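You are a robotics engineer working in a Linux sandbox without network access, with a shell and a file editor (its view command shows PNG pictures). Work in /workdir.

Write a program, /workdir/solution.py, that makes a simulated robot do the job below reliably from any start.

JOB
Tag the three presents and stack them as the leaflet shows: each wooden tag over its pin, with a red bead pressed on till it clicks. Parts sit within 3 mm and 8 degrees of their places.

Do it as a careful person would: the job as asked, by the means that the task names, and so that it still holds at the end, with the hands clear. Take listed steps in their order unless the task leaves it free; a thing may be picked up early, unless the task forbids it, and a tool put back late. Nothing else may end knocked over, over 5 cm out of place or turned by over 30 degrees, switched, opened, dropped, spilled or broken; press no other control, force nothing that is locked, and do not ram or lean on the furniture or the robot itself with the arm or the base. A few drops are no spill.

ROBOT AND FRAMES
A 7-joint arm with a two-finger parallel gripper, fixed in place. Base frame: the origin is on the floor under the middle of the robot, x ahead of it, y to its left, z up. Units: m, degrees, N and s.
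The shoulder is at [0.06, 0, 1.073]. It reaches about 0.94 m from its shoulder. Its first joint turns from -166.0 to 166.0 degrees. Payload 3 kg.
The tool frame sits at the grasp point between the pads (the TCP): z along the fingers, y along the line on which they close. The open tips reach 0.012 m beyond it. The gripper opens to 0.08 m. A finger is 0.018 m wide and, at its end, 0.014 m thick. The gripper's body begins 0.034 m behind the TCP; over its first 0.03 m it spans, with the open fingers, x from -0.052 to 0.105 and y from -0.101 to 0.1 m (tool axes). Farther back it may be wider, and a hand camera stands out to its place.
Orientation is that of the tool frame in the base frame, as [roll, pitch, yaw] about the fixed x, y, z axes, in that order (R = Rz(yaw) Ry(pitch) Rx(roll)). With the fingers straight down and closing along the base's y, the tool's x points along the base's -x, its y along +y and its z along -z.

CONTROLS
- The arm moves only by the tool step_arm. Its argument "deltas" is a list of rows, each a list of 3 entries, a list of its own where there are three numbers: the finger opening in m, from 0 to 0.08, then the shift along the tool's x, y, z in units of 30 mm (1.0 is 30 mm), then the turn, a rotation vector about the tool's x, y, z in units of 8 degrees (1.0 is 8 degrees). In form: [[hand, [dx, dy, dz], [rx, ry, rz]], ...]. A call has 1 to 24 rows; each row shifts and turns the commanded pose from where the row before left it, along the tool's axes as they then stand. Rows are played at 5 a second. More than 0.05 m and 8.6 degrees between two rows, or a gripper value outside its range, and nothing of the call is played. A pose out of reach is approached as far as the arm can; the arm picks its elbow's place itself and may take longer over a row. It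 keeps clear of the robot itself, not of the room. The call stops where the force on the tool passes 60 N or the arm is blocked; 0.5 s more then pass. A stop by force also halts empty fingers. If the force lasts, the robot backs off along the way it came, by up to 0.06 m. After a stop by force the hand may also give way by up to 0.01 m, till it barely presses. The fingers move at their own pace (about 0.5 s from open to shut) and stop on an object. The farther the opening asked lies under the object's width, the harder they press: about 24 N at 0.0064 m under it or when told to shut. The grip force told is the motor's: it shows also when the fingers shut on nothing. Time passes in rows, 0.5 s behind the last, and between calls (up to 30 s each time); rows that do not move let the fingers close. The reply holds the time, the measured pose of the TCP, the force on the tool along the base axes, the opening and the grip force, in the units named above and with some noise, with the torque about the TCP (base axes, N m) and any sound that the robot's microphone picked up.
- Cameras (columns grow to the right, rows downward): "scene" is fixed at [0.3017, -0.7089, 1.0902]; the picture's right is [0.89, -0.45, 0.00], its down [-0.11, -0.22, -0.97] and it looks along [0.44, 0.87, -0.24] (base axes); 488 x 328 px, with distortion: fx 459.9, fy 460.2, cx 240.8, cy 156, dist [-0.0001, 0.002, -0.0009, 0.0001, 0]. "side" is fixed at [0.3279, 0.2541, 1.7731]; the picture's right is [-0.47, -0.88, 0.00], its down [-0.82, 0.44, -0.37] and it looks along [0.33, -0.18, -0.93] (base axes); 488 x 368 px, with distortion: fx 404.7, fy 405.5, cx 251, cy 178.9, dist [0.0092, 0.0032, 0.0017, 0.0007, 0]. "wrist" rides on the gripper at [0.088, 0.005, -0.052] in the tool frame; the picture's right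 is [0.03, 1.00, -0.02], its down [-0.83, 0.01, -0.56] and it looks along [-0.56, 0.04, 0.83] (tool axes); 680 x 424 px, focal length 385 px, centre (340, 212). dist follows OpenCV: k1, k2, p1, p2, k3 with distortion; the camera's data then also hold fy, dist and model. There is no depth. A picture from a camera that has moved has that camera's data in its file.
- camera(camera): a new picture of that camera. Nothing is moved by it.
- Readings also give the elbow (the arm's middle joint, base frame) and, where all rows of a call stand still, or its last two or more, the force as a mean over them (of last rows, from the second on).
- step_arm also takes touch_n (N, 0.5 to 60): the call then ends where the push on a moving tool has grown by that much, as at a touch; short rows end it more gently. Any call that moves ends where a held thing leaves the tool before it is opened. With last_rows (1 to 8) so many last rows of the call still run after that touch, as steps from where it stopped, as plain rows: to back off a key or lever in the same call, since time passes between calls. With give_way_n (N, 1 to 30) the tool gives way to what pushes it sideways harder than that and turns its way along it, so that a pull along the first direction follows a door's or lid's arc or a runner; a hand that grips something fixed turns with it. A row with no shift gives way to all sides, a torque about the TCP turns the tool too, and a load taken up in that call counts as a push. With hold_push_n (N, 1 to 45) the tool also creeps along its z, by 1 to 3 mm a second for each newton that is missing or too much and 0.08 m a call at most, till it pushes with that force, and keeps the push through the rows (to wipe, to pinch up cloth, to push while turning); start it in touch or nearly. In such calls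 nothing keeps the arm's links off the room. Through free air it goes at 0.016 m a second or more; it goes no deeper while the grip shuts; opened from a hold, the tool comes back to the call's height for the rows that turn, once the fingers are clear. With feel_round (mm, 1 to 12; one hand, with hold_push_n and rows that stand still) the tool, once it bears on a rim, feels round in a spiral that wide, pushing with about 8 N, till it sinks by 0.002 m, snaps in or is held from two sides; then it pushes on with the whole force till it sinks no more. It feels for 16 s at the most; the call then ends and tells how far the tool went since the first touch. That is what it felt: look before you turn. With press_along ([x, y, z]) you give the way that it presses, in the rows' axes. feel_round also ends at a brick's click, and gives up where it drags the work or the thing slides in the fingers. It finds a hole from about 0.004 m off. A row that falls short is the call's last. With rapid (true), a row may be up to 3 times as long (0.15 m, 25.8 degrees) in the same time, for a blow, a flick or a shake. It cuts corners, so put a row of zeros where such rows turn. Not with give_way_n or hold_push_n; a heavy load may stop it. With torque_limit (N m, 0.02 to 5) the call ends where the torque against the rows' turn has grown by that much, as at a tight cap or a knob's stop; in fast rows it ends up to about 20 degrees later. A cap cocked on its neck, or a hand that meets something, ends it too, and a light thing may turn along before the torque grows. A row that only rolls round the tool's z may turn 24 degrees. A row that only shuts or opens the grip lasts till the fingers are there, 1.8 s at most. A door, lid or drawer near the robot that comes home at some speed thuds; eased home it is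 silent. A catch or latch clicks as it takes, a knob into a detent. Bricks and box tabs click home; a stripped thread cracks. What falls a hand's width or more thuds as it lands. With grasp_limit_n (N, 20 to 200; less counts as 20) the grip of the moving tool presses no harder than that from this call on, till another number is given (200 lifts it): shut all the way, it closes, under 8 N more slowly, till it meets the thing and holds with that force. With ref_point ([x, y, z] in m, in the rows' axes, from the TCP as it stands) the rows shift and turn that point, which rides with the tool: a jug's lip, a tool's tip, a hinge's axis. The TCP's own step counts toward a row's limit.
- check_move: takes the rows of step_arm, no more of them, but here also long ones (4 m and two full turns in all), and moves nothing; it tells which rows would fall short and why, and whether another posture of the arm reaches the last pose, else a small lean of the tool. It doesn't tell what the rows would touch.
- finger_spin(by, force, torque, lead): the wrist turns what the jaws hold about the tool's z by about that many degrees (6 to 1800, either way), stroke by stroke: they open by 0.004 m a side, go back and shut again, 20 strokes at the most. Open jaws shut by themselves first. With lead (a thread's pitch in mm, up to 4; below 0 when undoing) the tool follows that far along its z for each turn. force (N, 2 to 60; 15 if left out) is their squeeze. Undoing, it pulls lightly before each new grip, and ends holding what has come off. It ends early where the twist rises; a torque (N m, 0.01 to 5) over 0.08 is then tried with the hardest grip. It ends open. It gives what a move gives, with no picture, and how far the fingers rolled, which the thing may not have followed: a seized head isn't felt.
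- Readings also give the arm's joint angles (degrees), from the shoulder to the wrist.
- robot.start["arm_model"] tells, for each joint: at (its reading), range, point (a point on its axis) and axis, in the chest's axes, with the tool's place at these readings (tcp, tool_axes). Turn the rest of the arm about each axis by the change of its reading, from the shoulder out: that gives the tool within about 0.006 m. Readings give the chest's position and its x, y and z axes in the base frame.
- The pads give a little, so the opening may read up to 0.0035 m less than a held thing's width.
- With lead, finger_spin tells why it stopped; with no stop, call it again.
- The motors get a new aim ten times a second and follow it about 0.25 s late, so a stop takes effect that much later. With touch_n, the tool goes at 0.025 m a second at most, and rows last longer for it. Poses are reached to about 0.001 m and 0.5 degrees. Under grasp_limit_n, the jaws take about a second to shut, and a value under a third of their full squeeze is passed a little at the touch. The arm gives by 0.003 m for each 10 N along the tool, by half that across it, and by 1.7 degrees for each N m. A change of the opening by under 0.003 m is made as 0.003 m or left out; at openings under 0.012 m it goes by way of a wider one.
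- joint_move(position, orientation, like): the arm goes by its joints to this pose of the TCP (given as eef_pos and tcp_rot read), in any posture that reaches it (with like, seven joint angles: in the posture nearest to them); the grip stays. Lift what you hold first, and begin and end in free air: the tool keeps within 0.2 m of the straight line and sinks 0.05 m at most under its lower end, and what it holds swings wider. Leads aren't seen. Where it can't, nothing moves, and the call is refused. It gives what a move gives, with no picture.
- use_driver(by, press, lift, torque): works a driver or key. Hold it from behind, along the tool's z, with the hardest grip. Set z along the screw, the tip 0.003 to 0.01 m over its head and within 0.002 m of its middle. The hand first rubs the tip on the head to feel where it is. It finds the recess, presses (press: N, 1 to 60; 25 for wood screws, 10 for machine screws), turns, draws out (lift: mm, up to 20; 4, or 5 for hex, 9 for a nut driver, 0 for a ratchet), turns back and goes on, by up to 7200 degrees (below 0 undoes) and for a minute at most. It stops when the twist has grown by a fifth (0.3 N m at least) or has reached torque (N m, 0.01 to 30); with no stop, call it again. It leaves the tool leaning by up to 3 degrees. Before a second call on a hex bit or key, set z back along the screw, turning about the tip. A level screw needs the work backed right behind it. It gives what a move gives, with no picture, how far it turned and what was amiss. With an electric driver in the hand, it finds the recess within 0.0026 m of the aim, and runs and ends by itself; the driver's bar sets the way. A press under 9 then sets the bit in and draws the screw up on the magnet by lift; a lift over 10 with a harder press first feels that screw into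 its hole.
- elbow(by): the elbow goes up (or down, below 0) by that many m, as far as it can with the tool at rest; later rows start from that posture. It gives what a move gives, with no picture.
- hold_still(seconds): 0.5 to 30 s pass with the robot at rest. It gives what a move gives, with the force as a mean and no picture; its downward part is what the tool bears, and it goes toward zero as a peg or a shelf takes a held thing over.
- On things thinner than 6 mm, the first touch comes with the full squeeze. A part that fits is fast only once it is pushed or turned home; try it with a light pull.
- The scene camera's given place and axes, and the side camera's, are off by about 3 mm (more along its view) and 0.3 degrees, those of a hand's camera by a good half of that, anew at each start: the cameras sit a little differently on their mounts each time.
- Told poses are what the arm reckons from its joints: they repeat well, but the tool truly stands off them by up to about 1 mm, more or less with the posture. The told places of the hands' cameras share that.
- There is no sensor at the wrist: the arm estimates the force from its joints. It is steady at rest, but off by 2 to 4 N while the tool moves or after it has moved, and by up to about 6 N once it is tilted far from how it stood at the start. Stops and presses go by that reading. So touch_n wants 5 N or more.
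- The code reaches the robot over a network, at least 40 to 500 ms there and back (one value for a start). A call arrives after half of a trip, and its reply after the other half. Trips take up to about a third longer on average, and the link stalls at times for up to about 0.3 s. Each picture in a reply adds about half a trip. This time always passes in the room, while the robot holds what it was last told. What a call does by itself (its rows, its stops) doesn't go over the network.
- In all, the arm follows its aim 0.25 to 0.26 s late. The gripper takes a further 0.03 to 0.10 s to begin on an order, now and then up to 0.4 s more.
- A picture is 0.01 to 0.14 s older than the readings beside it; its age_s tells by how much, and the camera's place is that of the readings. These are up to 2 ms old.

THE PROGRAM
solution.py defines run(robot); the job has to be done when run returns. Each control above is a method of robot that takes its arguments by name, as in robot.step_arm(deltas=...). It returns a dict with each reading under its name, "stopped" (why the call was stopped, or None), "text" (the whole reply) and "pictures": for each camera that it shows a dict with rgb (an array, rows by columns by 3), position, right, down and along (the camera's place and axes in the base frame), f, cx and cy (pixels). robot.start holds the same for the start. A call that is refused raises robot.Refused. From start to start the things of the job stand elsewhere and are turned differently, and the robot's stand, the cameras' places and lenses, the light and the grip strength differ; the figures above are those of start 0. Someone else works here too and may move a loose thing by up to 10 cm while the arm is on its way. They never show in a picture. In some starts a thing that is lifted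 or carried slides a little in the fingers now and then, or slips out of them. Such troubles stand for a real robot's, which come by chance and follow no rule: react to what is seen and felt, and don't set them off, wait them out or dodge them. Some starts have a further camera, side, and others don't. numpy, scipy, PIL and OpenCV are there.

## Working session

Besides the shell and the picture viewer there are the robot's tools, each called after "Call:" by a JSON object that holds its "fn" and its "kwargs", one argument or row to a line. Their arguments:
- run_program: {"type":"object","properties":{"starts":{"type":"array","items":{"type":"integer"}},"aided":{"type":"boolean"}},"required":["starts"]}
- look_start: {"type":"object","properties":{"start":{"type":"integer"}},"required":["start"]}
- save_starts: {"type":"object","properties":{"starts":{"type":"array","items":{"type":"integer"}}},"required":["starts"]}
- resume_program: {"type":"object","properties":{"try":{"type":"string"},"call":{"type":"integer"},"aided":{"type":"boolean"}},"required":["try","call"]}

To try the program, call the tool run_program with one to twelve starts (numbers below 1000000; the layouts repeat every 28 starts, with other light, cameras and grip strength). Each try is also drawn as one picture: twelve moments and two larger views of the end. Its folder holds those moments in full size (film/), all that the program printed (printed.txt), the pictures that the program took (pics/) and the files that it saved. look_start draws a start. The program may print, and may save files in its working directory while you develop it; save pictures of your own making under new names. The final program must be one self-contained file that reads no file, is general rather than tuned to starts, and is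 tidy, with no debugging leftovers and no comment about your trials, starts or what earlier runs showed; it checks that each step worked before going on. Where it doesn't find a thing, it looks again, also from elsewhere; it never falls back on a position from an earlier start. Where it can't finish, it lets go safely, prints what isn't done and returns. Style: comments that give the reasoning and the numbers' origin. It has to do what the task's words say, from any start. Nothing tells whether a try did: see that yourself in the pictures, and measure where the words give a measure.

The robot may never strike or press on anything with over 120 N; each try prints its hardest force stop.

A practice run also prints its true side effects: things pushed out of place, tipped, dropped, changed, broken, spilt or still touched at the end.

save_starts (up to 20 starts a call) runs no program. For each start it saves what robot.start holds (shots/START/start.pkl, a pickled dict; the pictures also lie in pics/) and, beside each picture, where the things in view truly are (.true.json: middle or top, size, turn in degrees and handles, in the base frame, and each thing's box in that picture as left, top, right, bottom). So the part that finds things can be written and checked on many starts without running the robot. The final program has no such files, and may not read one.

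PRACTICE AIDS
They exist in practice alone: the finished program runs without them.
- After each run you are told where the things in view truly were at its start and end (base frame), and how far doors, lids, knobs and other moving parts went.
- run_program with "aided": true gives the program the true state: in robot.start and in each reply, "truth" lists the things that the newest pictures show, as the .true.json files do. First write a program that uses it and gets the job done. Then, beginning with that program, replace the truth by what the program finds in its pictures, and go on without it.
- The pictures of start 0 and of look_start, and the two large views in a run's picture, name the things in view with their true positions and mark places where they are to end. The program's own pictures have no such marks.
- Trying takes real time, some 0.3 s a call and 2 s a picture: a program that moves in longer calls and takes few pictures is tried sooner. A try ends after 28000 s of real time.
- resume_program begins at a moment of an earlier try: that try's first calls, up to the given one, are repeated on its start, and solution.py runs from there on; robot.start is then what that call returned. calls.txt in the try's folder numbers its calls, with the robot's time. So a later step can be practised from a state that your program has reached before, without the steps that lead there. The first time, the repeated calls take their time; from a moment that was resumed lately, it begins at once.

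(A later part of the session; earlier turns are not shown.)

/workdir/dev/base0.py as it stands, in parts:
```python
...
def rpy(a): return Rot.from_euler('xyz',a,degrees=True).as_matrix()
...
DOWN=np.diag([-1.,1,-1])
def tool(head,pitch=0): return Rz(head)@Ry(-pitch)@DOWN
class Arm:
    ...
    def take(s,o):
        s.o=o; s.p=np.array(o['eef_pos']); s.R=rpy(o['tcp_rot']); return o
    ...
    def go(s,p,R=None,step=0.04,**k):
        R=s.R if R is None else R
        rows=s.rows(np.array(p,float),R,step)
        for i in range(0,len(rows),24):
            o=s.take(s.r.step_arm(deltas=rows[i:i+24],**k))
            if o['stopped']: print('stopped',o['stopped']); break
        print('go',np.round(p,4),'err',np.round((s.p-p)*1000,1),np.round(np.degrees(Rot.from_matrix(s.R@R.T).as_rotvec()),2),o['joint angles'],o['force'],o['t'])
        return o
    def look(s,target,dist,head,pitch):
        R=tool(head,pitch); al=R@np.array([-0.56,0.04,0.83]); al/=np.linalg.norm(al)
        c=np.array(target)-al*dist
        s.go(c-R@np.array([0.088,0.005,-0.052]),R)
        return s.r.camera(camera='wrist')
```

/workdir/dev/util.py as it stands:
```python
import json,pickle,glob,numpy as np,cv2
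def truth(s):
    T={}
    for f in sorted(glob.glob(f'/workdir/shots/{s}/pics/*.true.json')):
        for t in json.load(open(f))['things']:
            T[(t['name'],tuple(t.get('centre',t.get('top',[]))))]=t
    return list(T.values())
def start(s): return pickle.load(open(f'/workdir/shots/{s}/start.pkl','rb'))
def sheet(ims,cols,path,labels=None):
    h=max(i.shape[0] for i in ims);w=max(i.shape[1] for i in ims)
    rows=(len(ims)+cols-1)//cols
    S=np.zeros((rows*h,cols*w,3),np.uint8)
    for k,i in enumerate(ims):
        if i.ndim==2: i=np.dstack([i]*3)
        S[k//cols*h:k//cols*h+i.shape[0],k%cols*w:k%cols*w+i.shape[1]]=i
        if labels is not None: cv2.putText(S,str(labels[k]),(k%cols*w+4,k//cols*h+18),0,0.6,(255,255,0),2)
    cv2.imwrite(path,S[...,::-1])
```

View /workdir/v/a.png

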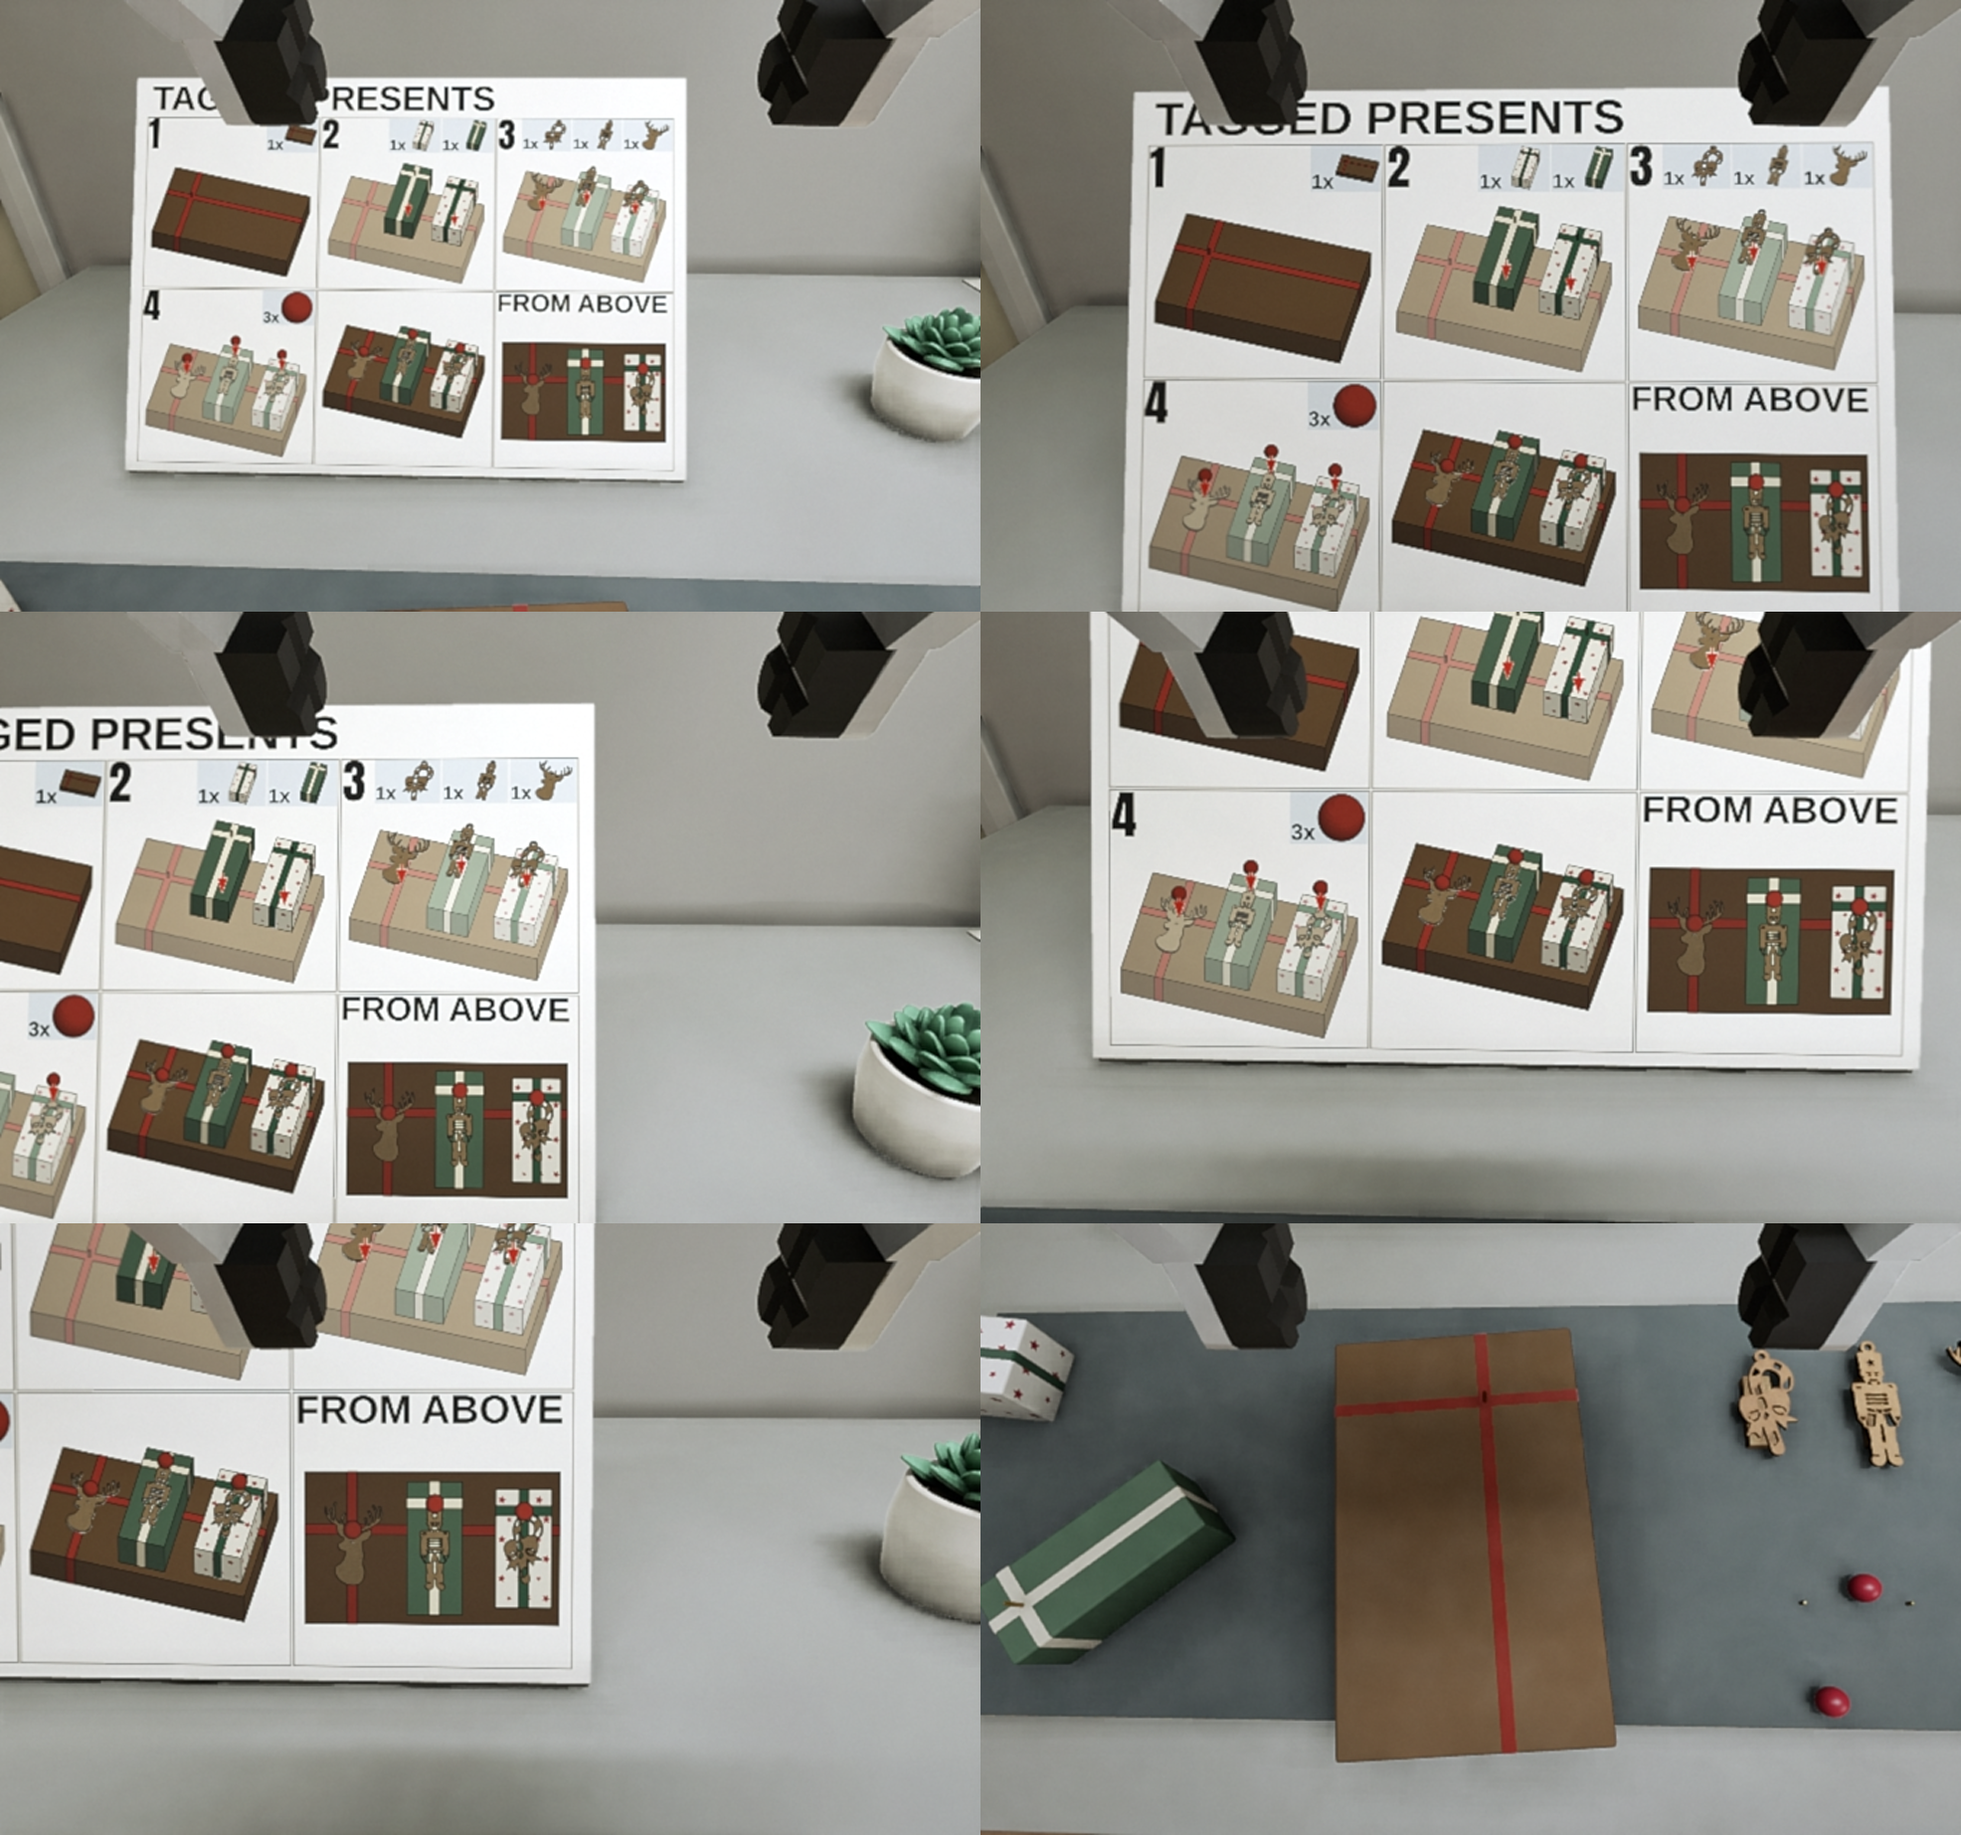

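View /workdir/v/b.png

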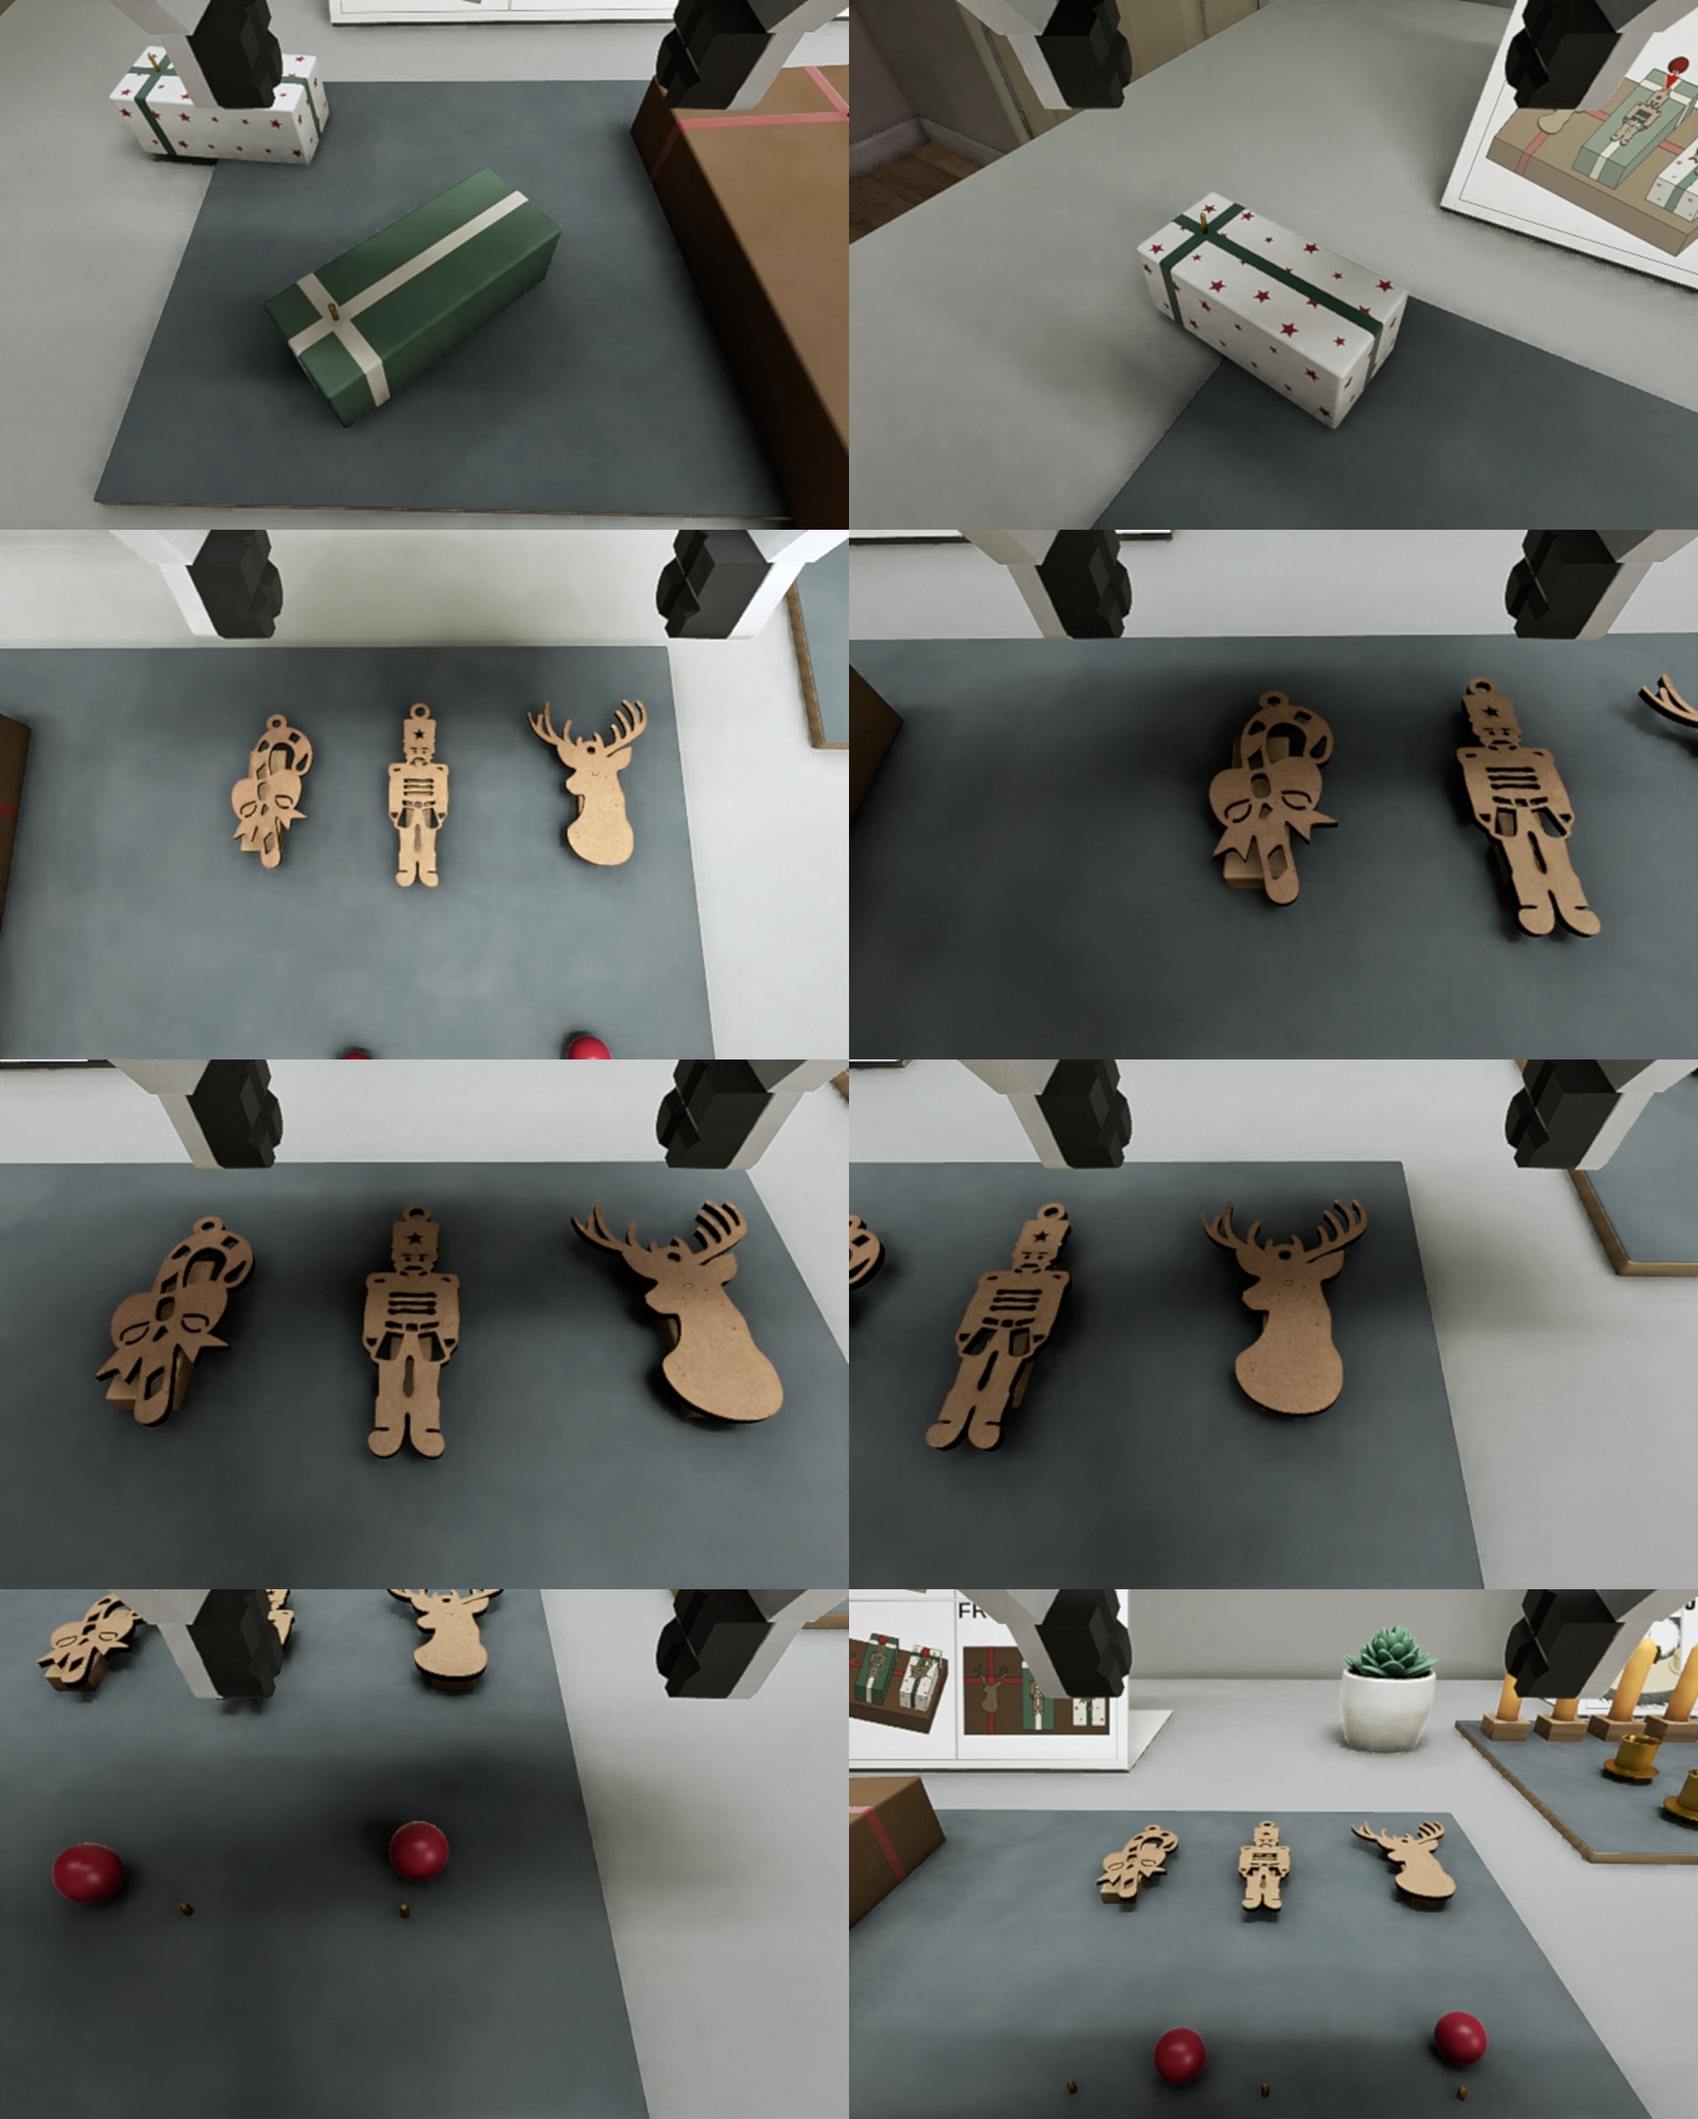

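```bash
cd /workdir/dev; cat > leaf.py <<'E'
from util import *
from base0 import *
import sys
ref=cv2.imread('../runs/004_start0/pics/002_wrist.png')[::-1,::-1,::-1].copy()
q=np.float32([[138,78],[690,78],[689,483],[126,472]])/1.45
W,H=420,300
ref=cv2.warpPerspective(ref,cv2.getPerspectiveTransform(q,np.float32([[0,0],[W,0],[W,H],[0,H]])),(W,H))
sift=cv2.SIFT_create(); af=cv2.AffineFeature_create(sift,3)
k0,d0=af.detectAndCompute(cv2.GaussianBlur(cv2.cvtColor(ref,7),(0,0),1),None)
ims=[];lab=[]
for s in range(int(sys.argv[1]),int(sys.argv[2])):
    d=start(s);best=None
    for c in ('scene','side'):
        if c not in d['pictures']: print('no side',s);continue
        im=cv2.resize(d['pictures'][c]['rgb'],None,fx=2.5,fy=2.5,interpolation=cv2.INTER_CUBIC)
        k,dd=sift.detectAndCompute(cv2.cvtColor(im,7),None)
        m=sorted(cv2.BFMatcher().match(dd,d0),key=lambda m:m.distance)[:80]
        Hm,inl=cv2.findHomography(np.float32([k[x.queryIdx].pt for x in m]),np.float32([k0[x.trainIdx].pt for x in m]),cv2.RANSAC,4)
        if best is None or inl.sum()>best[0]: best=(inl.sum(),cv2.warpPerspective(im,Hm,(W,H)))
    ims.append(cv2.resize(best[1][185:290,270:420],None,fx=1.3,fy=1.3));lab.append(s)
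    R=rpy(d['tcp_rot']);w=d['pictures']['wrist']
    if s<12 or s in(28,29):print(s,np.round(R.T@(w['position']-d['eef_pos'])*1000,1),np.round(R.T@w['along'],3),np.round(R.T@w['right'],3),w['f'],w['cx'],w['cy'],w['rgb'].shape,w.get('dist'),truth(s)[0]['size'])
sheet(ims,8,'../v/a.png',lab)
E
python3 leaf.py 0 40
cd ..; cat dev/base0.py > solution.py; cat >> solution.py <<'E'
import time
def run(robot):
    t0=time.time()
    a=Arm(robot)
    a.look([0.92,0.06,0.85],0.25,0,25)
    for d in (0.15,0.13):
      for dy in (-0.01,0.01):
        a.look([0.945,0.055+dy,0.795],d,0,27)
    a.go([0.6,0,1.0],tool(0))
    print(time.time()-t0)
    def st(d,n=1,r=[0,0,0],**k):
        p=a.p.copy(); o=a.take(robot.step_arm(deltas=[[0.08,list(a.R.T@np.array(d)/30),r]]*n,**k)); print(d,n,np.round((a.p-p)*1000,1),o['eef_pos'],o['tcp_rot'],o['force'],o['t'])
    for i in range(3): st([0,0,0])
    print(robot.hold_still(seconds=1)['text'])
    for d in ([.2,0,0],[-.2,0,0],[0,.2,0],[0,-.2,0],[0,0,.2],[0,0,-.2]):
        for i in range(6): st(d)
    st([0,0,-2],5); st([0,0,0]); st([0,0,-2],5); st([0,0,0]);st([0,0,2],5); st([0,0,0]);
    print(time.time()-t0)
    o=robot.check_move(deltas=[[0.08,[-5,0,0],[0,0,0]],[0.08,[-5,0,0],[0,0,0]],[0.08,[10,0,0],[0,0,0]],[0.08,[0,0,0],[0,0,20]]]); print({k:v for k,v in o.items() if k!='truth'})
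    o=robot.check_move(deltas=[[0.08,[-5,0,0],[0,0,0]]]); print({k:v for k,v in o.items() if k!='truth'})
    for x in np.arange(0.83,0.875,0.005):
        o=robot.check_move(deltas=[[0.08,list(a.R.T@(np.array([x,0,0.8])-a.p)/.03),[0,0,0]]]); print(x,o['text'][:150])
    print(time.time()-t0)
E
```

```text
0 [ 87.3   5.1 -53.8] [-0.556  0.036  0.831] [ 0.03   0.999 -0.023] 384.6 340.0 212.0 (424, 680, 3) None [0.234, 0.14, 0.054]
1 [ 90.9  -6.1 -51. ] [-0.576 -0.032  0.817] [-0.07   0.998 -0.011] 376.6 340.0 212.0 (424, 680, 3) None [0.242, 0.145, 0.056]
2 [ 83.5   0.1 -54.3] [-0.514 -0.012  0.857] [0.057 0.997 0.048] 375.2 340.0 212.0 (424, 680, 3) None [0.233, 0.14, 0.054]
3 [ 91.5  -5.7 -55.5] [-0.548 -0.035  0.836] [0.025 0.998 0.057] 382.6 340.0 212.0 (424, 680, 3) None [0.234, 0.141, 0.054]
4 [ 90.6  -0.4 -55.9] [-0.625 -0.052  0.779] [0.033 0.995 0.093] 367.7 340.0 212.0 (424, 680, 3) None [0.231, 0.139, 0.053]
5 [ 89.4   3.8 -55.8] [-0.498 -0.046  0.866] [0.047 0.996 0.08 ] 348.3 340.0 212.0 (424, 680, 3) None [0.232, 0.139, 0.053]
6 [ 84.1   3.3 -50.9] [-0.572  0.067  0.818] [ 0.105  0.994 -0.008] 387.3 340.0 212.0 (424, 680, 3) None [0.239, 0.144, 0.055]
7 [ 85.    0.4 -53.6] [-0.585 -0.05   0.81 ] [-0.073  0.997  0.009] 350.1 340.0 212.0 (424, 680, 3) None [0.242, 0.145, 0.056]
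8 [ 82.5   5.3 -51. ] [-0.618 -0.022  0.786] [-0.025  1.     0.008] 358.1 340.0 212.0 (424, 680, 3) None [0.237, 0.142, 0.054]
9 [ 83.4  -5.3 -51. ] [-0.505  0.057  0.861] [ 0.1    0.995 -0.007] 391.5 340.0 212.0 (424, 680, 3) None [0.233, 0.14, 0.054]
10 [ 87.8  -0.  -54.8] [-0.509  0.029  0.86 ] [0.072 0.997 0.009] 394.1 340.0 212.0 (424, 680, 3) None [0.246, 0.148, 0.057]
11 [ 91.4  -4.6 -54.2] [-0.538  0.012  0.843] [0.028 1.    0.004] 422.2 340.0 212.0 (424, 680, 3) None [0.233, 0.14, 0.054]
28 [ 88.8  -3.3 -54.6] [-0.599  0.022  0.8  ] [-0.042  0.997 -0.059] 396.1 340.0 212.0 (424, 680, 3) None [0.234, 0.14, 0.054]
29 [ 91.7  -0.5 -52. ] [-0.525  0.03   0.85 ] [ 0.005  1.    -0.031] 432.8 340.0 212.0 (424, 680, 3) None [0.242, 0.145, 0.056]
```

View /workdir/v/a.png

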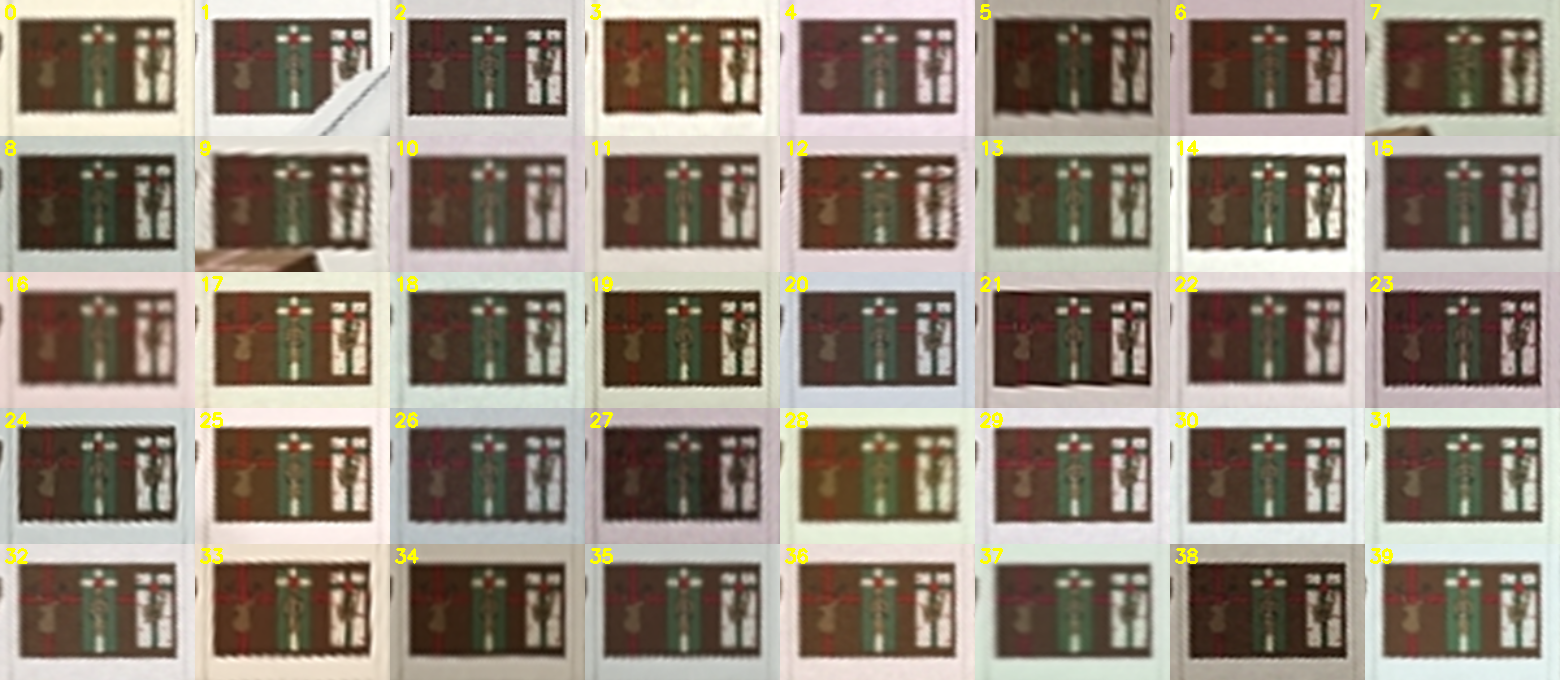

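Call:
{"fn": "run_program", "kwargs": {
  "starts": [0]
}}

```text
start 0: the program ran to its end; ended at 60 s after 69 calls; force stops 0; side effects: none; picture: runs/005_start0/film.png
truly, at the start (base frame, m): big brown present middle [0.661, 0.105, 0.772], turned -175.0 degrees; slim green present middle [0.641, 0.31, 0.772], turned 40.0 degrees; starry present middle [0.77, 0.433, 0.772], turned -6.0 degrees; reindeer tag middle [0.758, -0.227, 0.754], turned -84.0 degrees; nutcracker tag middle [0.751, -0.148, 0.754], turned -90.0 degrees; candy cane tag middle [0.751, -0.082, 0.754], turned -89.0 degrees; red bead middle [0.644, -0.218, 0.753], turned 16.0 degrees; red bead middle [0.572, -0.1, 0.753], turned 144.0 degrees; red bead middle [0.635, -0.126, 0.753], turned 122.0 degrees
truly, at the end (base frame, m): big brown present middle [0.661, 0.105, 0.772], turned -175.0 degrees; slim green present middle [0.641, 0.31, 0.772], turned 40.0 degrees; starry present middle [0.77, 0.433, 0.772], turned -6.0 degrees; reindeer tag middle [0.758, -0.227, 0.754], turned -84.0 degrees; nutcracker tag middle [0.751, -0.148, 0.754], turned -90.0 degrees; candy cane tag middle [0.751, -0.082, 0.754], turned -89.0 degrees; red bead middle [0.644, -0.218, 0.753], turned 16.0 degrees; red bead middle [0.572, -0.1, 0.753], turned 144.0 degrees; red bead middle [0.635, -0.126, 0.753], turned 122.0 degrees; tagging board middle [0.691, 0.085, 0.745], turned -90.0 degrees
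1. ] [0.5997, 0.0012, 1.0006] [-180.0, 0.1, -179.8] [0.3, 1.3, -0.7] 41.7
[0, 0, 0.2] 1 [0. 0. 0.] [0.5997, 0.0012, 1.0006] [-180.0, 0.1, -179.8] [0.5, 1.2, -0.7] 42.6
[0, 0, 0.2] 1 [0. 0. 0.] [0.5997, 0.0012, 1.0006] [-180.0, 0.1, -179.8] [0.5, 1.0, -0.6] 43.5
[0, 0, 0.2] 1 [0. 0. 0.] [0.5997, 0.0012, 1.0006] [-180.0, 0.1, -179.8] [0.4, 1.2, -0.6] 44.4
[0, 0, -0.2] 1 [0. 0. 0.] [0.5997, 0.0012, 1.0006] [-180.0, 0.1, -179.8] [0.6, 1.1, -0.7] 45.3
[0, 0, -0.2] 1 [0. 0. 0.] [0.5997, 0.0012, 1.0006] [-180.0, 0.1, -179.8] [0.6, 1.2, -0.6] 46.2
[0, 0, -0.2] 1 [0. 0. 0.] [0.5997, 0.0012, 1.0006] [-180.0, 0.1, -179.8] [0.5, 1.2, -0.8] 47.1
[0, 0, -0.2] 1 [0. 0. 0.] [0.5997, 0.0012, 1.0006] [-180.0, 0.1, -179.8] [0.5, 1.2, -0.6] 48.1
[0, 0, -0.2] 1 [ 0.2  0.2 -1.2] [0.5999, 0.0014, 0.9994] [-180.0, 0.1, -179.8] [0.3, 1.3, -1.1] 49.0
[0, 0, -0.2] 1 [0.  0.  0.1] [0.5999, 0.0014, 0.9995] [-180.0, 0.1, -179.8] [0.6, 1.2, -1.1] 49.9
[0, 0, -2] 5 [  0.1  -0.5 -10.3] [0.6, 0.0009, 0.9892] [-180.0, 0.1, -179.8] [1.1, 0.3, 1.4] 51.5
[0, 0, 0] 1 [0.  0.  0.1] [0.6, 0.0009, 0.9893] [-180.0, 0.1, -179.8] [1.2, 0.2, 1.5] 52.4
[0, 0, -2] 5 [ 0.3 -0.2 -9.4] [0.6003, 0.0007, 0.9799] [-180.0, 0.1, -179.8] [0.6, 0.6, 1.5] 54.2
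[0, 0, 0] 1 [0.  0.1 0.1] [0.6003, 0.0008, 0.98] [-180.0, 0.1, -179.8] [0.5, 0.6, 1.4] 55.0
[0, 0, 2] 5 [-0.1  0.1 10.1] [0.6002, 0.0009, 0.9901] [-180.0, 0.2, -179.8] [1.6, 2.1, 0.3] 56.8
[0, 0, 0] 1 [ 0.   0.  -0.2] [0.6002, 0.0009, 0.9899] [-180.0, 0.1, -179.8] [1.6, 2.1, 0.4] 57.7
29.912240505218506
{'stopped': None, 'text': 'would fall short: row 2 (row 2: the arm is stretched; short by 0.043 m and 0.0 degrees; another posture of the arm reaches the last pose)', 'would fall short': 'row 2 (row 2: the arm is stretched; short by 0.043 m and 0.0 degrees; another posture of the arm reaches the last pose)', 'pictures': {}}
{'stopped': None, 'text': 'every row is in reach', 'every row is in reach': '', 'pictures': {}}
0.83 every row is in reach
0.835 every row is in reach
0.84 every row is in reach
0.845 every row is in reach
0.85 every row is in reach
0.855 every row is in reach
0.86 every row is in reach
0.865 every row is in reach
0.87 would fall short: row 1 (row 1: the arm is stretched; short by 0.006 m and 0.0 degrees; no clear posture reaches the last pose from here; it does with
0.875 would fall short: row 1 (row 1: the arm is stretched; short by 0.012 m and 0.0 degrees; no clear posture reaches the last pose from here; it does with
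31.87929606437683
```

```bash
cd /workdir; head -n 68 runs/005*/printed.txt | cut -c1-150
```

```text
go [0.8076 0.045  0.9687] err [-0.6 -1.1  0.3] [-0.18  0.1   0.02] [19.1, 32.2, -17.2, 98.5, 14.1, 26.2, -5.0] [1.2, 0.4, -0.5] 3.6
go [0.9159 0.034  0.8613] err [-0.3  1.1  0.5] [ 0.  -0.1  0.1] [10.5, 62.9, -12.7, 61.0, 16.0, 30.4, -4.7] [-0.1, 1.0, 2.0] 5.5
go [0.9159 0.054  0.8613] err [ 1.  -0.4  0. ] [ 0.  -0.1  0.1] [12.0, 63.7, -13.2, 59.8, 15.5, 30.9, -2.7] [0.9, 0.5, 1.8] 7.0
go [0.9334 0.0348 0.8516] err [0.4 1.4 1.5] [ 0.27  0.3  -0.36] [8.9, 70.5, -12.8, 47.8, 15.2, 36.1, -2.4] [0.2, -0.5, 2.0] 8.2
go [0.9334 0.0548 0.8516] err [-0.9 -1.5 -1.5] [ 0.  -0.2  0.1] [10.4, 70.5, -13.1, 48.6, 14.7, 35.0, -1.3] [1.8, 1.7, 0.4] 9.6
go [0.6 0.  1. ] err [-0.3  1.3 -0.4] [ 0.  -0.2  0.3] [21.8, 3.5, -21.9, 125.7, 1.7, 50.8, -1.3] [0.9, 0.9, -0.8] 12.8
7.899937868118286
[0, 0, 0] 1 [ 0.3 -0.2  0.1] [0.6, 0.0011, 0.9997] [-180.0, 0.1, -179.8] [0.9, 1.1, -1.0] 13.8
[0, 0, 0] 1 [0.1 0.1 0.1] [0.6001, 0.0012, 0.9998] [-180.0, 0.1, -179.8] [0.9, 0.9, -1.0] 14.7
[0, 0, 0] 1 [ 0.  -0.1  0. ] [0.6001, 0.0011, 0.9998] [-180.0, 0.1, -179.8] [0.8, 0.9, -0.9] 15.6
t: 17.3
eef_pos: [0.6001, 0.0012, 0.9998]
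tcp_rot: [-180.0, 0.1, -179.8]
force: [0.9, 0.8, -1.0]
mean force: [0.97, 0.97, -0.91]
moment: [0.02, 0.05, -0.07]
gripper_width: 0.0801
grasp_force: 0.0
joint angles: [21.8, 3.6, -21.9, 125.6, 1.7, 50.9, -1.3]
elbow: [0.161, 0.0069, 1.3839]
chest position: [0.0, -0.0, 1.073]
chest axes: [[1.0, 0.0, 0.0], [0.0, 1.0, 0.0], [0.0, 0.0, 1.0]]
[0.2, 0, 0] 1 [0. 0. 0.] [0.6001, 0.0011, 0.9998] [-180.0, 0.1, -179.8] [1.2, 0.9, -0.9] 18.2
[0.2, 0, 0] 1 [ 0.7 -0.5 -0.4] [0.6008, 0.0006, 0.9994] [-180.0, 0.1, -179.8] [0.6, 0.8, -1.0] 19.1
[0.2, 0, 0] 1 [-0.1  0.   0.1] [0.6007, 0.0006, 0.9995] [-180.0, 0.1, -179.8] [0.5, 0.8, -0.9] 20.0
[0.2, 0, 0] 1 [0. 0. 0.] [0.6007, 0.0006, 0.9995] [-180.0, 0.1, -179.8] [0.5, 0.7, -1.1] 20.9
[0.2, 0, 0] 1 [0. 0. 0.] [0.6007, 0.0006, 0.9995] [-180.0, 0.1, -179.8] [0.7, 0.7, -1.0] 21.8
[0.2, 0, 0] 1 [0. 0. 0.] [0.6007, 0.0006, 0.9995] [-180.0, 0.1, -179.8] [0.5, 0.9, -1.0] 22.7
[-0.2, 0, 0] 1 [0. 0. 0.] [0.6007, 0.0006, 0.9995] [-180.0, 0.1, -179.8] [0.6, 0.7, -1.1] 23.6
[-0.2, 0, 0] 1 [0. 0. 0.] [0.6007, 0.0006, 0.9995] [-180.0, 0.1, -179.8] [0.5, 0.9, -1.0] 24.5
[-0.2, 0, 0] 1 [0. 0. 0.] [0.6007, 0.0006, 0.9995] [-180.0, 0.1, -179.8] [0.7, 0.7, -1.0] 25.4
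[-0.2, 0, 0] 1 [0. 0. 0.] [0.6007, 0.0006, 0.9995] [-180.0, 0.1, -179.8] [0.6, 0.6, -1.0] 26.3
[-0.2, 0, 0] 1 [0. 0. 0.] [0.6007, 0.0006, 0.9995] [-180.0, 0.1, -179.8] [0.5, 0.7, -1.0] 27.2
[-0.2, 0, 0] 1 [0. 0. 0.] [0.6007, 0.0006, 0.9995] [-180.0, 0.1, -179.8] [0.6, 0.8, -1.1] 28.1
[0, 0.2, 0] 1 [-0.8  0.5  0.2] [0.5999, 0.0011, 0.9997] [-180.0, 0.2, -179.8] [0.6, 1.1, -1.4] 29.1
[0, 0.2, 0] 1 [ 0.   0.  -0.1] [0.5999, 0.0011, 0.9996] [-180.0, 0.1, -179.8] [0.5, 1.0, -1.5] 30.0
[0, 0.2, 0] 1 [0. 0. 0.] [0.5999, 0.0011, 0.9996] [-180.0, 0.1, -179.8] [0.6, 0.9, -1.4] 30.9
[0, 0.2, 0] 1 [0. 0. 0.] [0.5999, 0.0011, 0.9996] [-180.0, 0.1, -179.8] [0.8, 0.9, -1.4] 31.7
[0, 0.2, 0] 1 [0. 0. 0.] [0.5999, 0.0011, 0.9996] [-180.0, 0.1, -179.8] [0.6, 1.0, -1.4] 32.6
[0, 0.2, 0] 1 [ 0.7  1.  -0.1] [0.6006, 0.0021, 0.9995] [-180.0, 0.1, -179.8] [0.3, 0.7, -0.9] 33.5
[0, -0.2, 0] 1 [0. 0. 0.] [0.6006, 0.0021, 0.9995] [-180.0, 0.1, -179.8] [0.3, 0.8, -0.9] 34.5
[0, -0.2, 0] 1 [0. 0. 0.] [0.6006, 0.0021, 0.9995] [-180.0, 0.1, -179.8] [0.2, 0.8, -0.9] 35.3
[0, -0.2, 0] 1 [-0.7 -0.9  0.1] [0.5999, 0.0012, 0.9996] [-180.0, 0.1, -179.8] [0.5, 1.2, -0.2] 36.3
[0, -0.2, 0] 1 [0. 0. 0.] [0.5999, 0.0012, 0.9996] [-180.0, 0.1, -179.8] [0.6, 1.2, -0.2] 37.2
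[0, -0.2, 0] 1 [0. 0. 0.] [0.5999, 0.0012, 0.9996] [-180.0, 0.1, -179.8] [0.6, 1.1, -0.1] 38.1
[0, -0.2, 0] 1 [0. 0. 0.] [0.5999, 0.0012, 0.9996] [-180.0, 0.1, -179.8] [0.5, 1.1, -0.3] 39.0
[0, 0, 0.2] 1 [0. 0. 0.] [0.5999, 0.0012, 0.9996] [-180.0, 0.1, -179.8] [0.4, 1.3, -0.2] 39.9
[0, 0, 0.2] 1 [0. 0. 0.] [0.5999, 0.0012, 0.9996] [-180.0, 0.1, -179.8] [0.6, 1.1, -0.4] 40.8
[0, 0, 0.2] 1 [-0.2  0.   1. ] [0.5997, 0.0012, 1.0006] [-180.0, 0.1, -179.8] [0.3, 1.3, -0.7] 41.7
[0, 0, 0.2] 1 [0. 0. 0.] [0.5997, 0.0012, 1.0006] [-180.0, 0.1, -179.8] [0.5, 1.2, -0.7] 42.6
[0, 0, 0.2] 1 [0. 0. 0.] [0.5997, 0.0012, 1.0006] [-180.0, 0.1, -179.8] [0.5, 1.0, -0.6] 43.5
[0, 0, 0.2] 1 [0. 0. 0.] [0.5997, 0.0012, 1.0006] [-180.0, 0.1, -179.8] [0.4, 1.2, -0.6] 44.4
[0, 0, -0.2] 1 [0. 0. 0.] [0.5997, 0.0012, 1.0006] [-180.0, 0.1, -179.8] [0.6, 1.1, -0.7] 45.3
[0, 0, -0.2] 1 [0. 0. 0.] [0.5997, 0.0012, 1.0006] [-180.0, 0.1, -179.8] [0.6, 1.2, -0.6] 46.2
[0, 0, -0.2] 1 [0. 0. 0.] [0.5997, 0.0012, 1.0006] [-180.0, 0.1, -179.8] [0.5, 1.2, -0.8] 47.1
[0, 0, -0.2] 1 [0. 0. 0.] [0.5997, 0.0012, 1.0006] [-180.0, 0.1, -179.8] [0.5, 1.2, -0.6] 48.1
[0, 0, -0.2] 1 [ 0.2  0.2 -1.2] [0.5999, 0.0014, 0.9994] [-180.0, 0.1, -179.8] [0.3, 1.3, -1.1] 49.0
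[0, 0, -0.2] 1 [0.  0.  0.1] [0.5999, 0.0014, 0.9995] [-180.0, 0.1, -179.8] [0.6, 1.2, -1.1] 49.9
[0, 0, -2] 5 [  0.1  -0.5 -10.3] [0.6, 0.0009, 0.9892] [-180.0, 0.1, -179.8] [1.1, 0.3, 1.4] 51.5
[0, 0, 0] 1 [0.  0.  0.1] [0.6, 0.0009, 0.9893] [-180.0, 0.1, -179.8] [1.2, 0.2, 1.5] 52.4
[0, 0, -2] 5 [ 0.3 -0.2 -9.4] [0.6003, 0.0007, 0.9799] [-180.0, 0.1, -179.8] [0.6, 0.6, 1.5] 54.2
[0, 0, 0] 1 [0.  0.1 0.1] [0.6003, 0.0008, 0.98] [-180.0, 0.1, -179.8] [0.5, 0.6, 1.4] 55.0
[0, 0, 2] 5 [-0.1  0.1 10.1] [0.6002, 0.0009, 0.9901] [-180.0, 0.2, -179.8] [1.6, 2.1, 0.3] 56.8
[0, 0, 0] 1 [ 0.   0.  -0.2] [0.6002, 0.0009, 0.9899] [-180.0, 0.1, -179.8] [1.6, 2.1, 0.4] 57.7
29.912240505218506
{'stopped': None, 'text': 'would fall short: row 2 (row 2: the arm is stretched; short by 0.043 m and 0.0 degrees; another posture of the arm reaches 
{'stopped': None, 'text': 'every row is in reach', 'every row is in reach': '', 'pictures': {}}
0.83 every row is in reach
```

```bash
cd /workdir; cat dev/base0.py > solution.py; cat >> solution.py <<'E'
import pickle
def run(robot):
    a=Arm(robot)
    a.go([0.7,0,0.9],tool(0))
    log={}
    def st(key,d,n=1,r=[0,0,0],**k):
        o=a.take(robot.step_arm(deltas=[[0.08,list(DOWN.T@np.array(d)/30),r]]*n,**k)); log.setdefault(key,[]).append((np.array(d)*n,o['eef_pos'],o['tcp_rot'],o['joint angles'],o['elbow']))
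    st('a',[0,0,0])
    for ax in range(3):
        for sg in (1,-1):
            for i in range(20): st('a',np.eye(3)[ax]*sg*0.2)
    for sg in (1,-1):
        for i in range(15): st('a',np.eye(3)[0]*sg*0.2,touch_n=10)
    for i in range(8): st('a',[0,0,-1],5); st('a',[0,0,1],5)
    for i in range(12): st('a',[0,0,-1],1)
    pickle.dump(log,open('log.pkl','wb'))
E
```

```text
(no output)
```

Call:
{"fn": "run_program", "kwargs": {
  "starts": [0],
  "aided": true
}}

```text
start 0: the program ran to its end; ended at 179 s after 180 calls; force stops 0; side effects: none; picture: runs/006_start0/film.png
truly, at the start (base frame, m): big brown present middle [0.661, 0.105, 0.772], turned -175.0 degrees; slim green present middle [0.641, 0.31, 0.772], turned 40.0 degrees; starry present middle [0.77, 0.433, 0.772], turned -6.0 degrees; reindeer tag middle [0.758, -0.227, 0.754], turned -84.0 degrees; nutcracker tag middle [0.751, -0.148, 0.754], turned -90.0 degrees; candy cane tag middle [0.751, -0.082, 0.754], turned -89.0 degrees; red bead middle [0.644, -0.218, 0.753], turned 16.0 degrees; red bead middle [0.572, -0.1, 0.753], turned 144.0 degrees; red bead middle [0.635, -0.126, 0.753], turned 122.0 degrees
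truly, at the end (base frame, m): big brown present middle [0.661, 0.105, 0.772], turned -175.0 degrees; slim green present middle [0.641, 0.31, 0.772], turned 40.0 degrees; starry present middle [0.77, 0.433, 0.772], turned -6.0 degrees; reindeer tag middle [0.758, -0.227, 0.754], turned -84.0 degrees; nutcracker tag middle [0.751, -0.148, 0.754], turned -90.0 degrees; candy cane tag middle [0.751, -0.082, 0.754], turned -89.0 degrees; red bead middle [0.644, -0.218, 0.753], turned 16.0 degrees; red bead middle [0.572, -0.1, 0.753], turned 144.0 degrees; red bead middle [0.635, -0.126, 0.753], turned 122.0 degrees; tagging board middle [0.691, 0.085, 0.745], turned -90.0 degrees; tagging leaflet middle [1.003, 0.184, 0.87], turned -89.0 degrees; succulent middle [0.997, -0.25, 0.79], turned -162.0 degrees
go [0.7 0.  0.9] err [-0.3 -0.9  0.1] [-0.   0.1  0.1] [22.8, 30.0, -25.0, 106.3, 16.7, 47.4, -10.7] [0.7, 1.3, -1.0] 3.4
```

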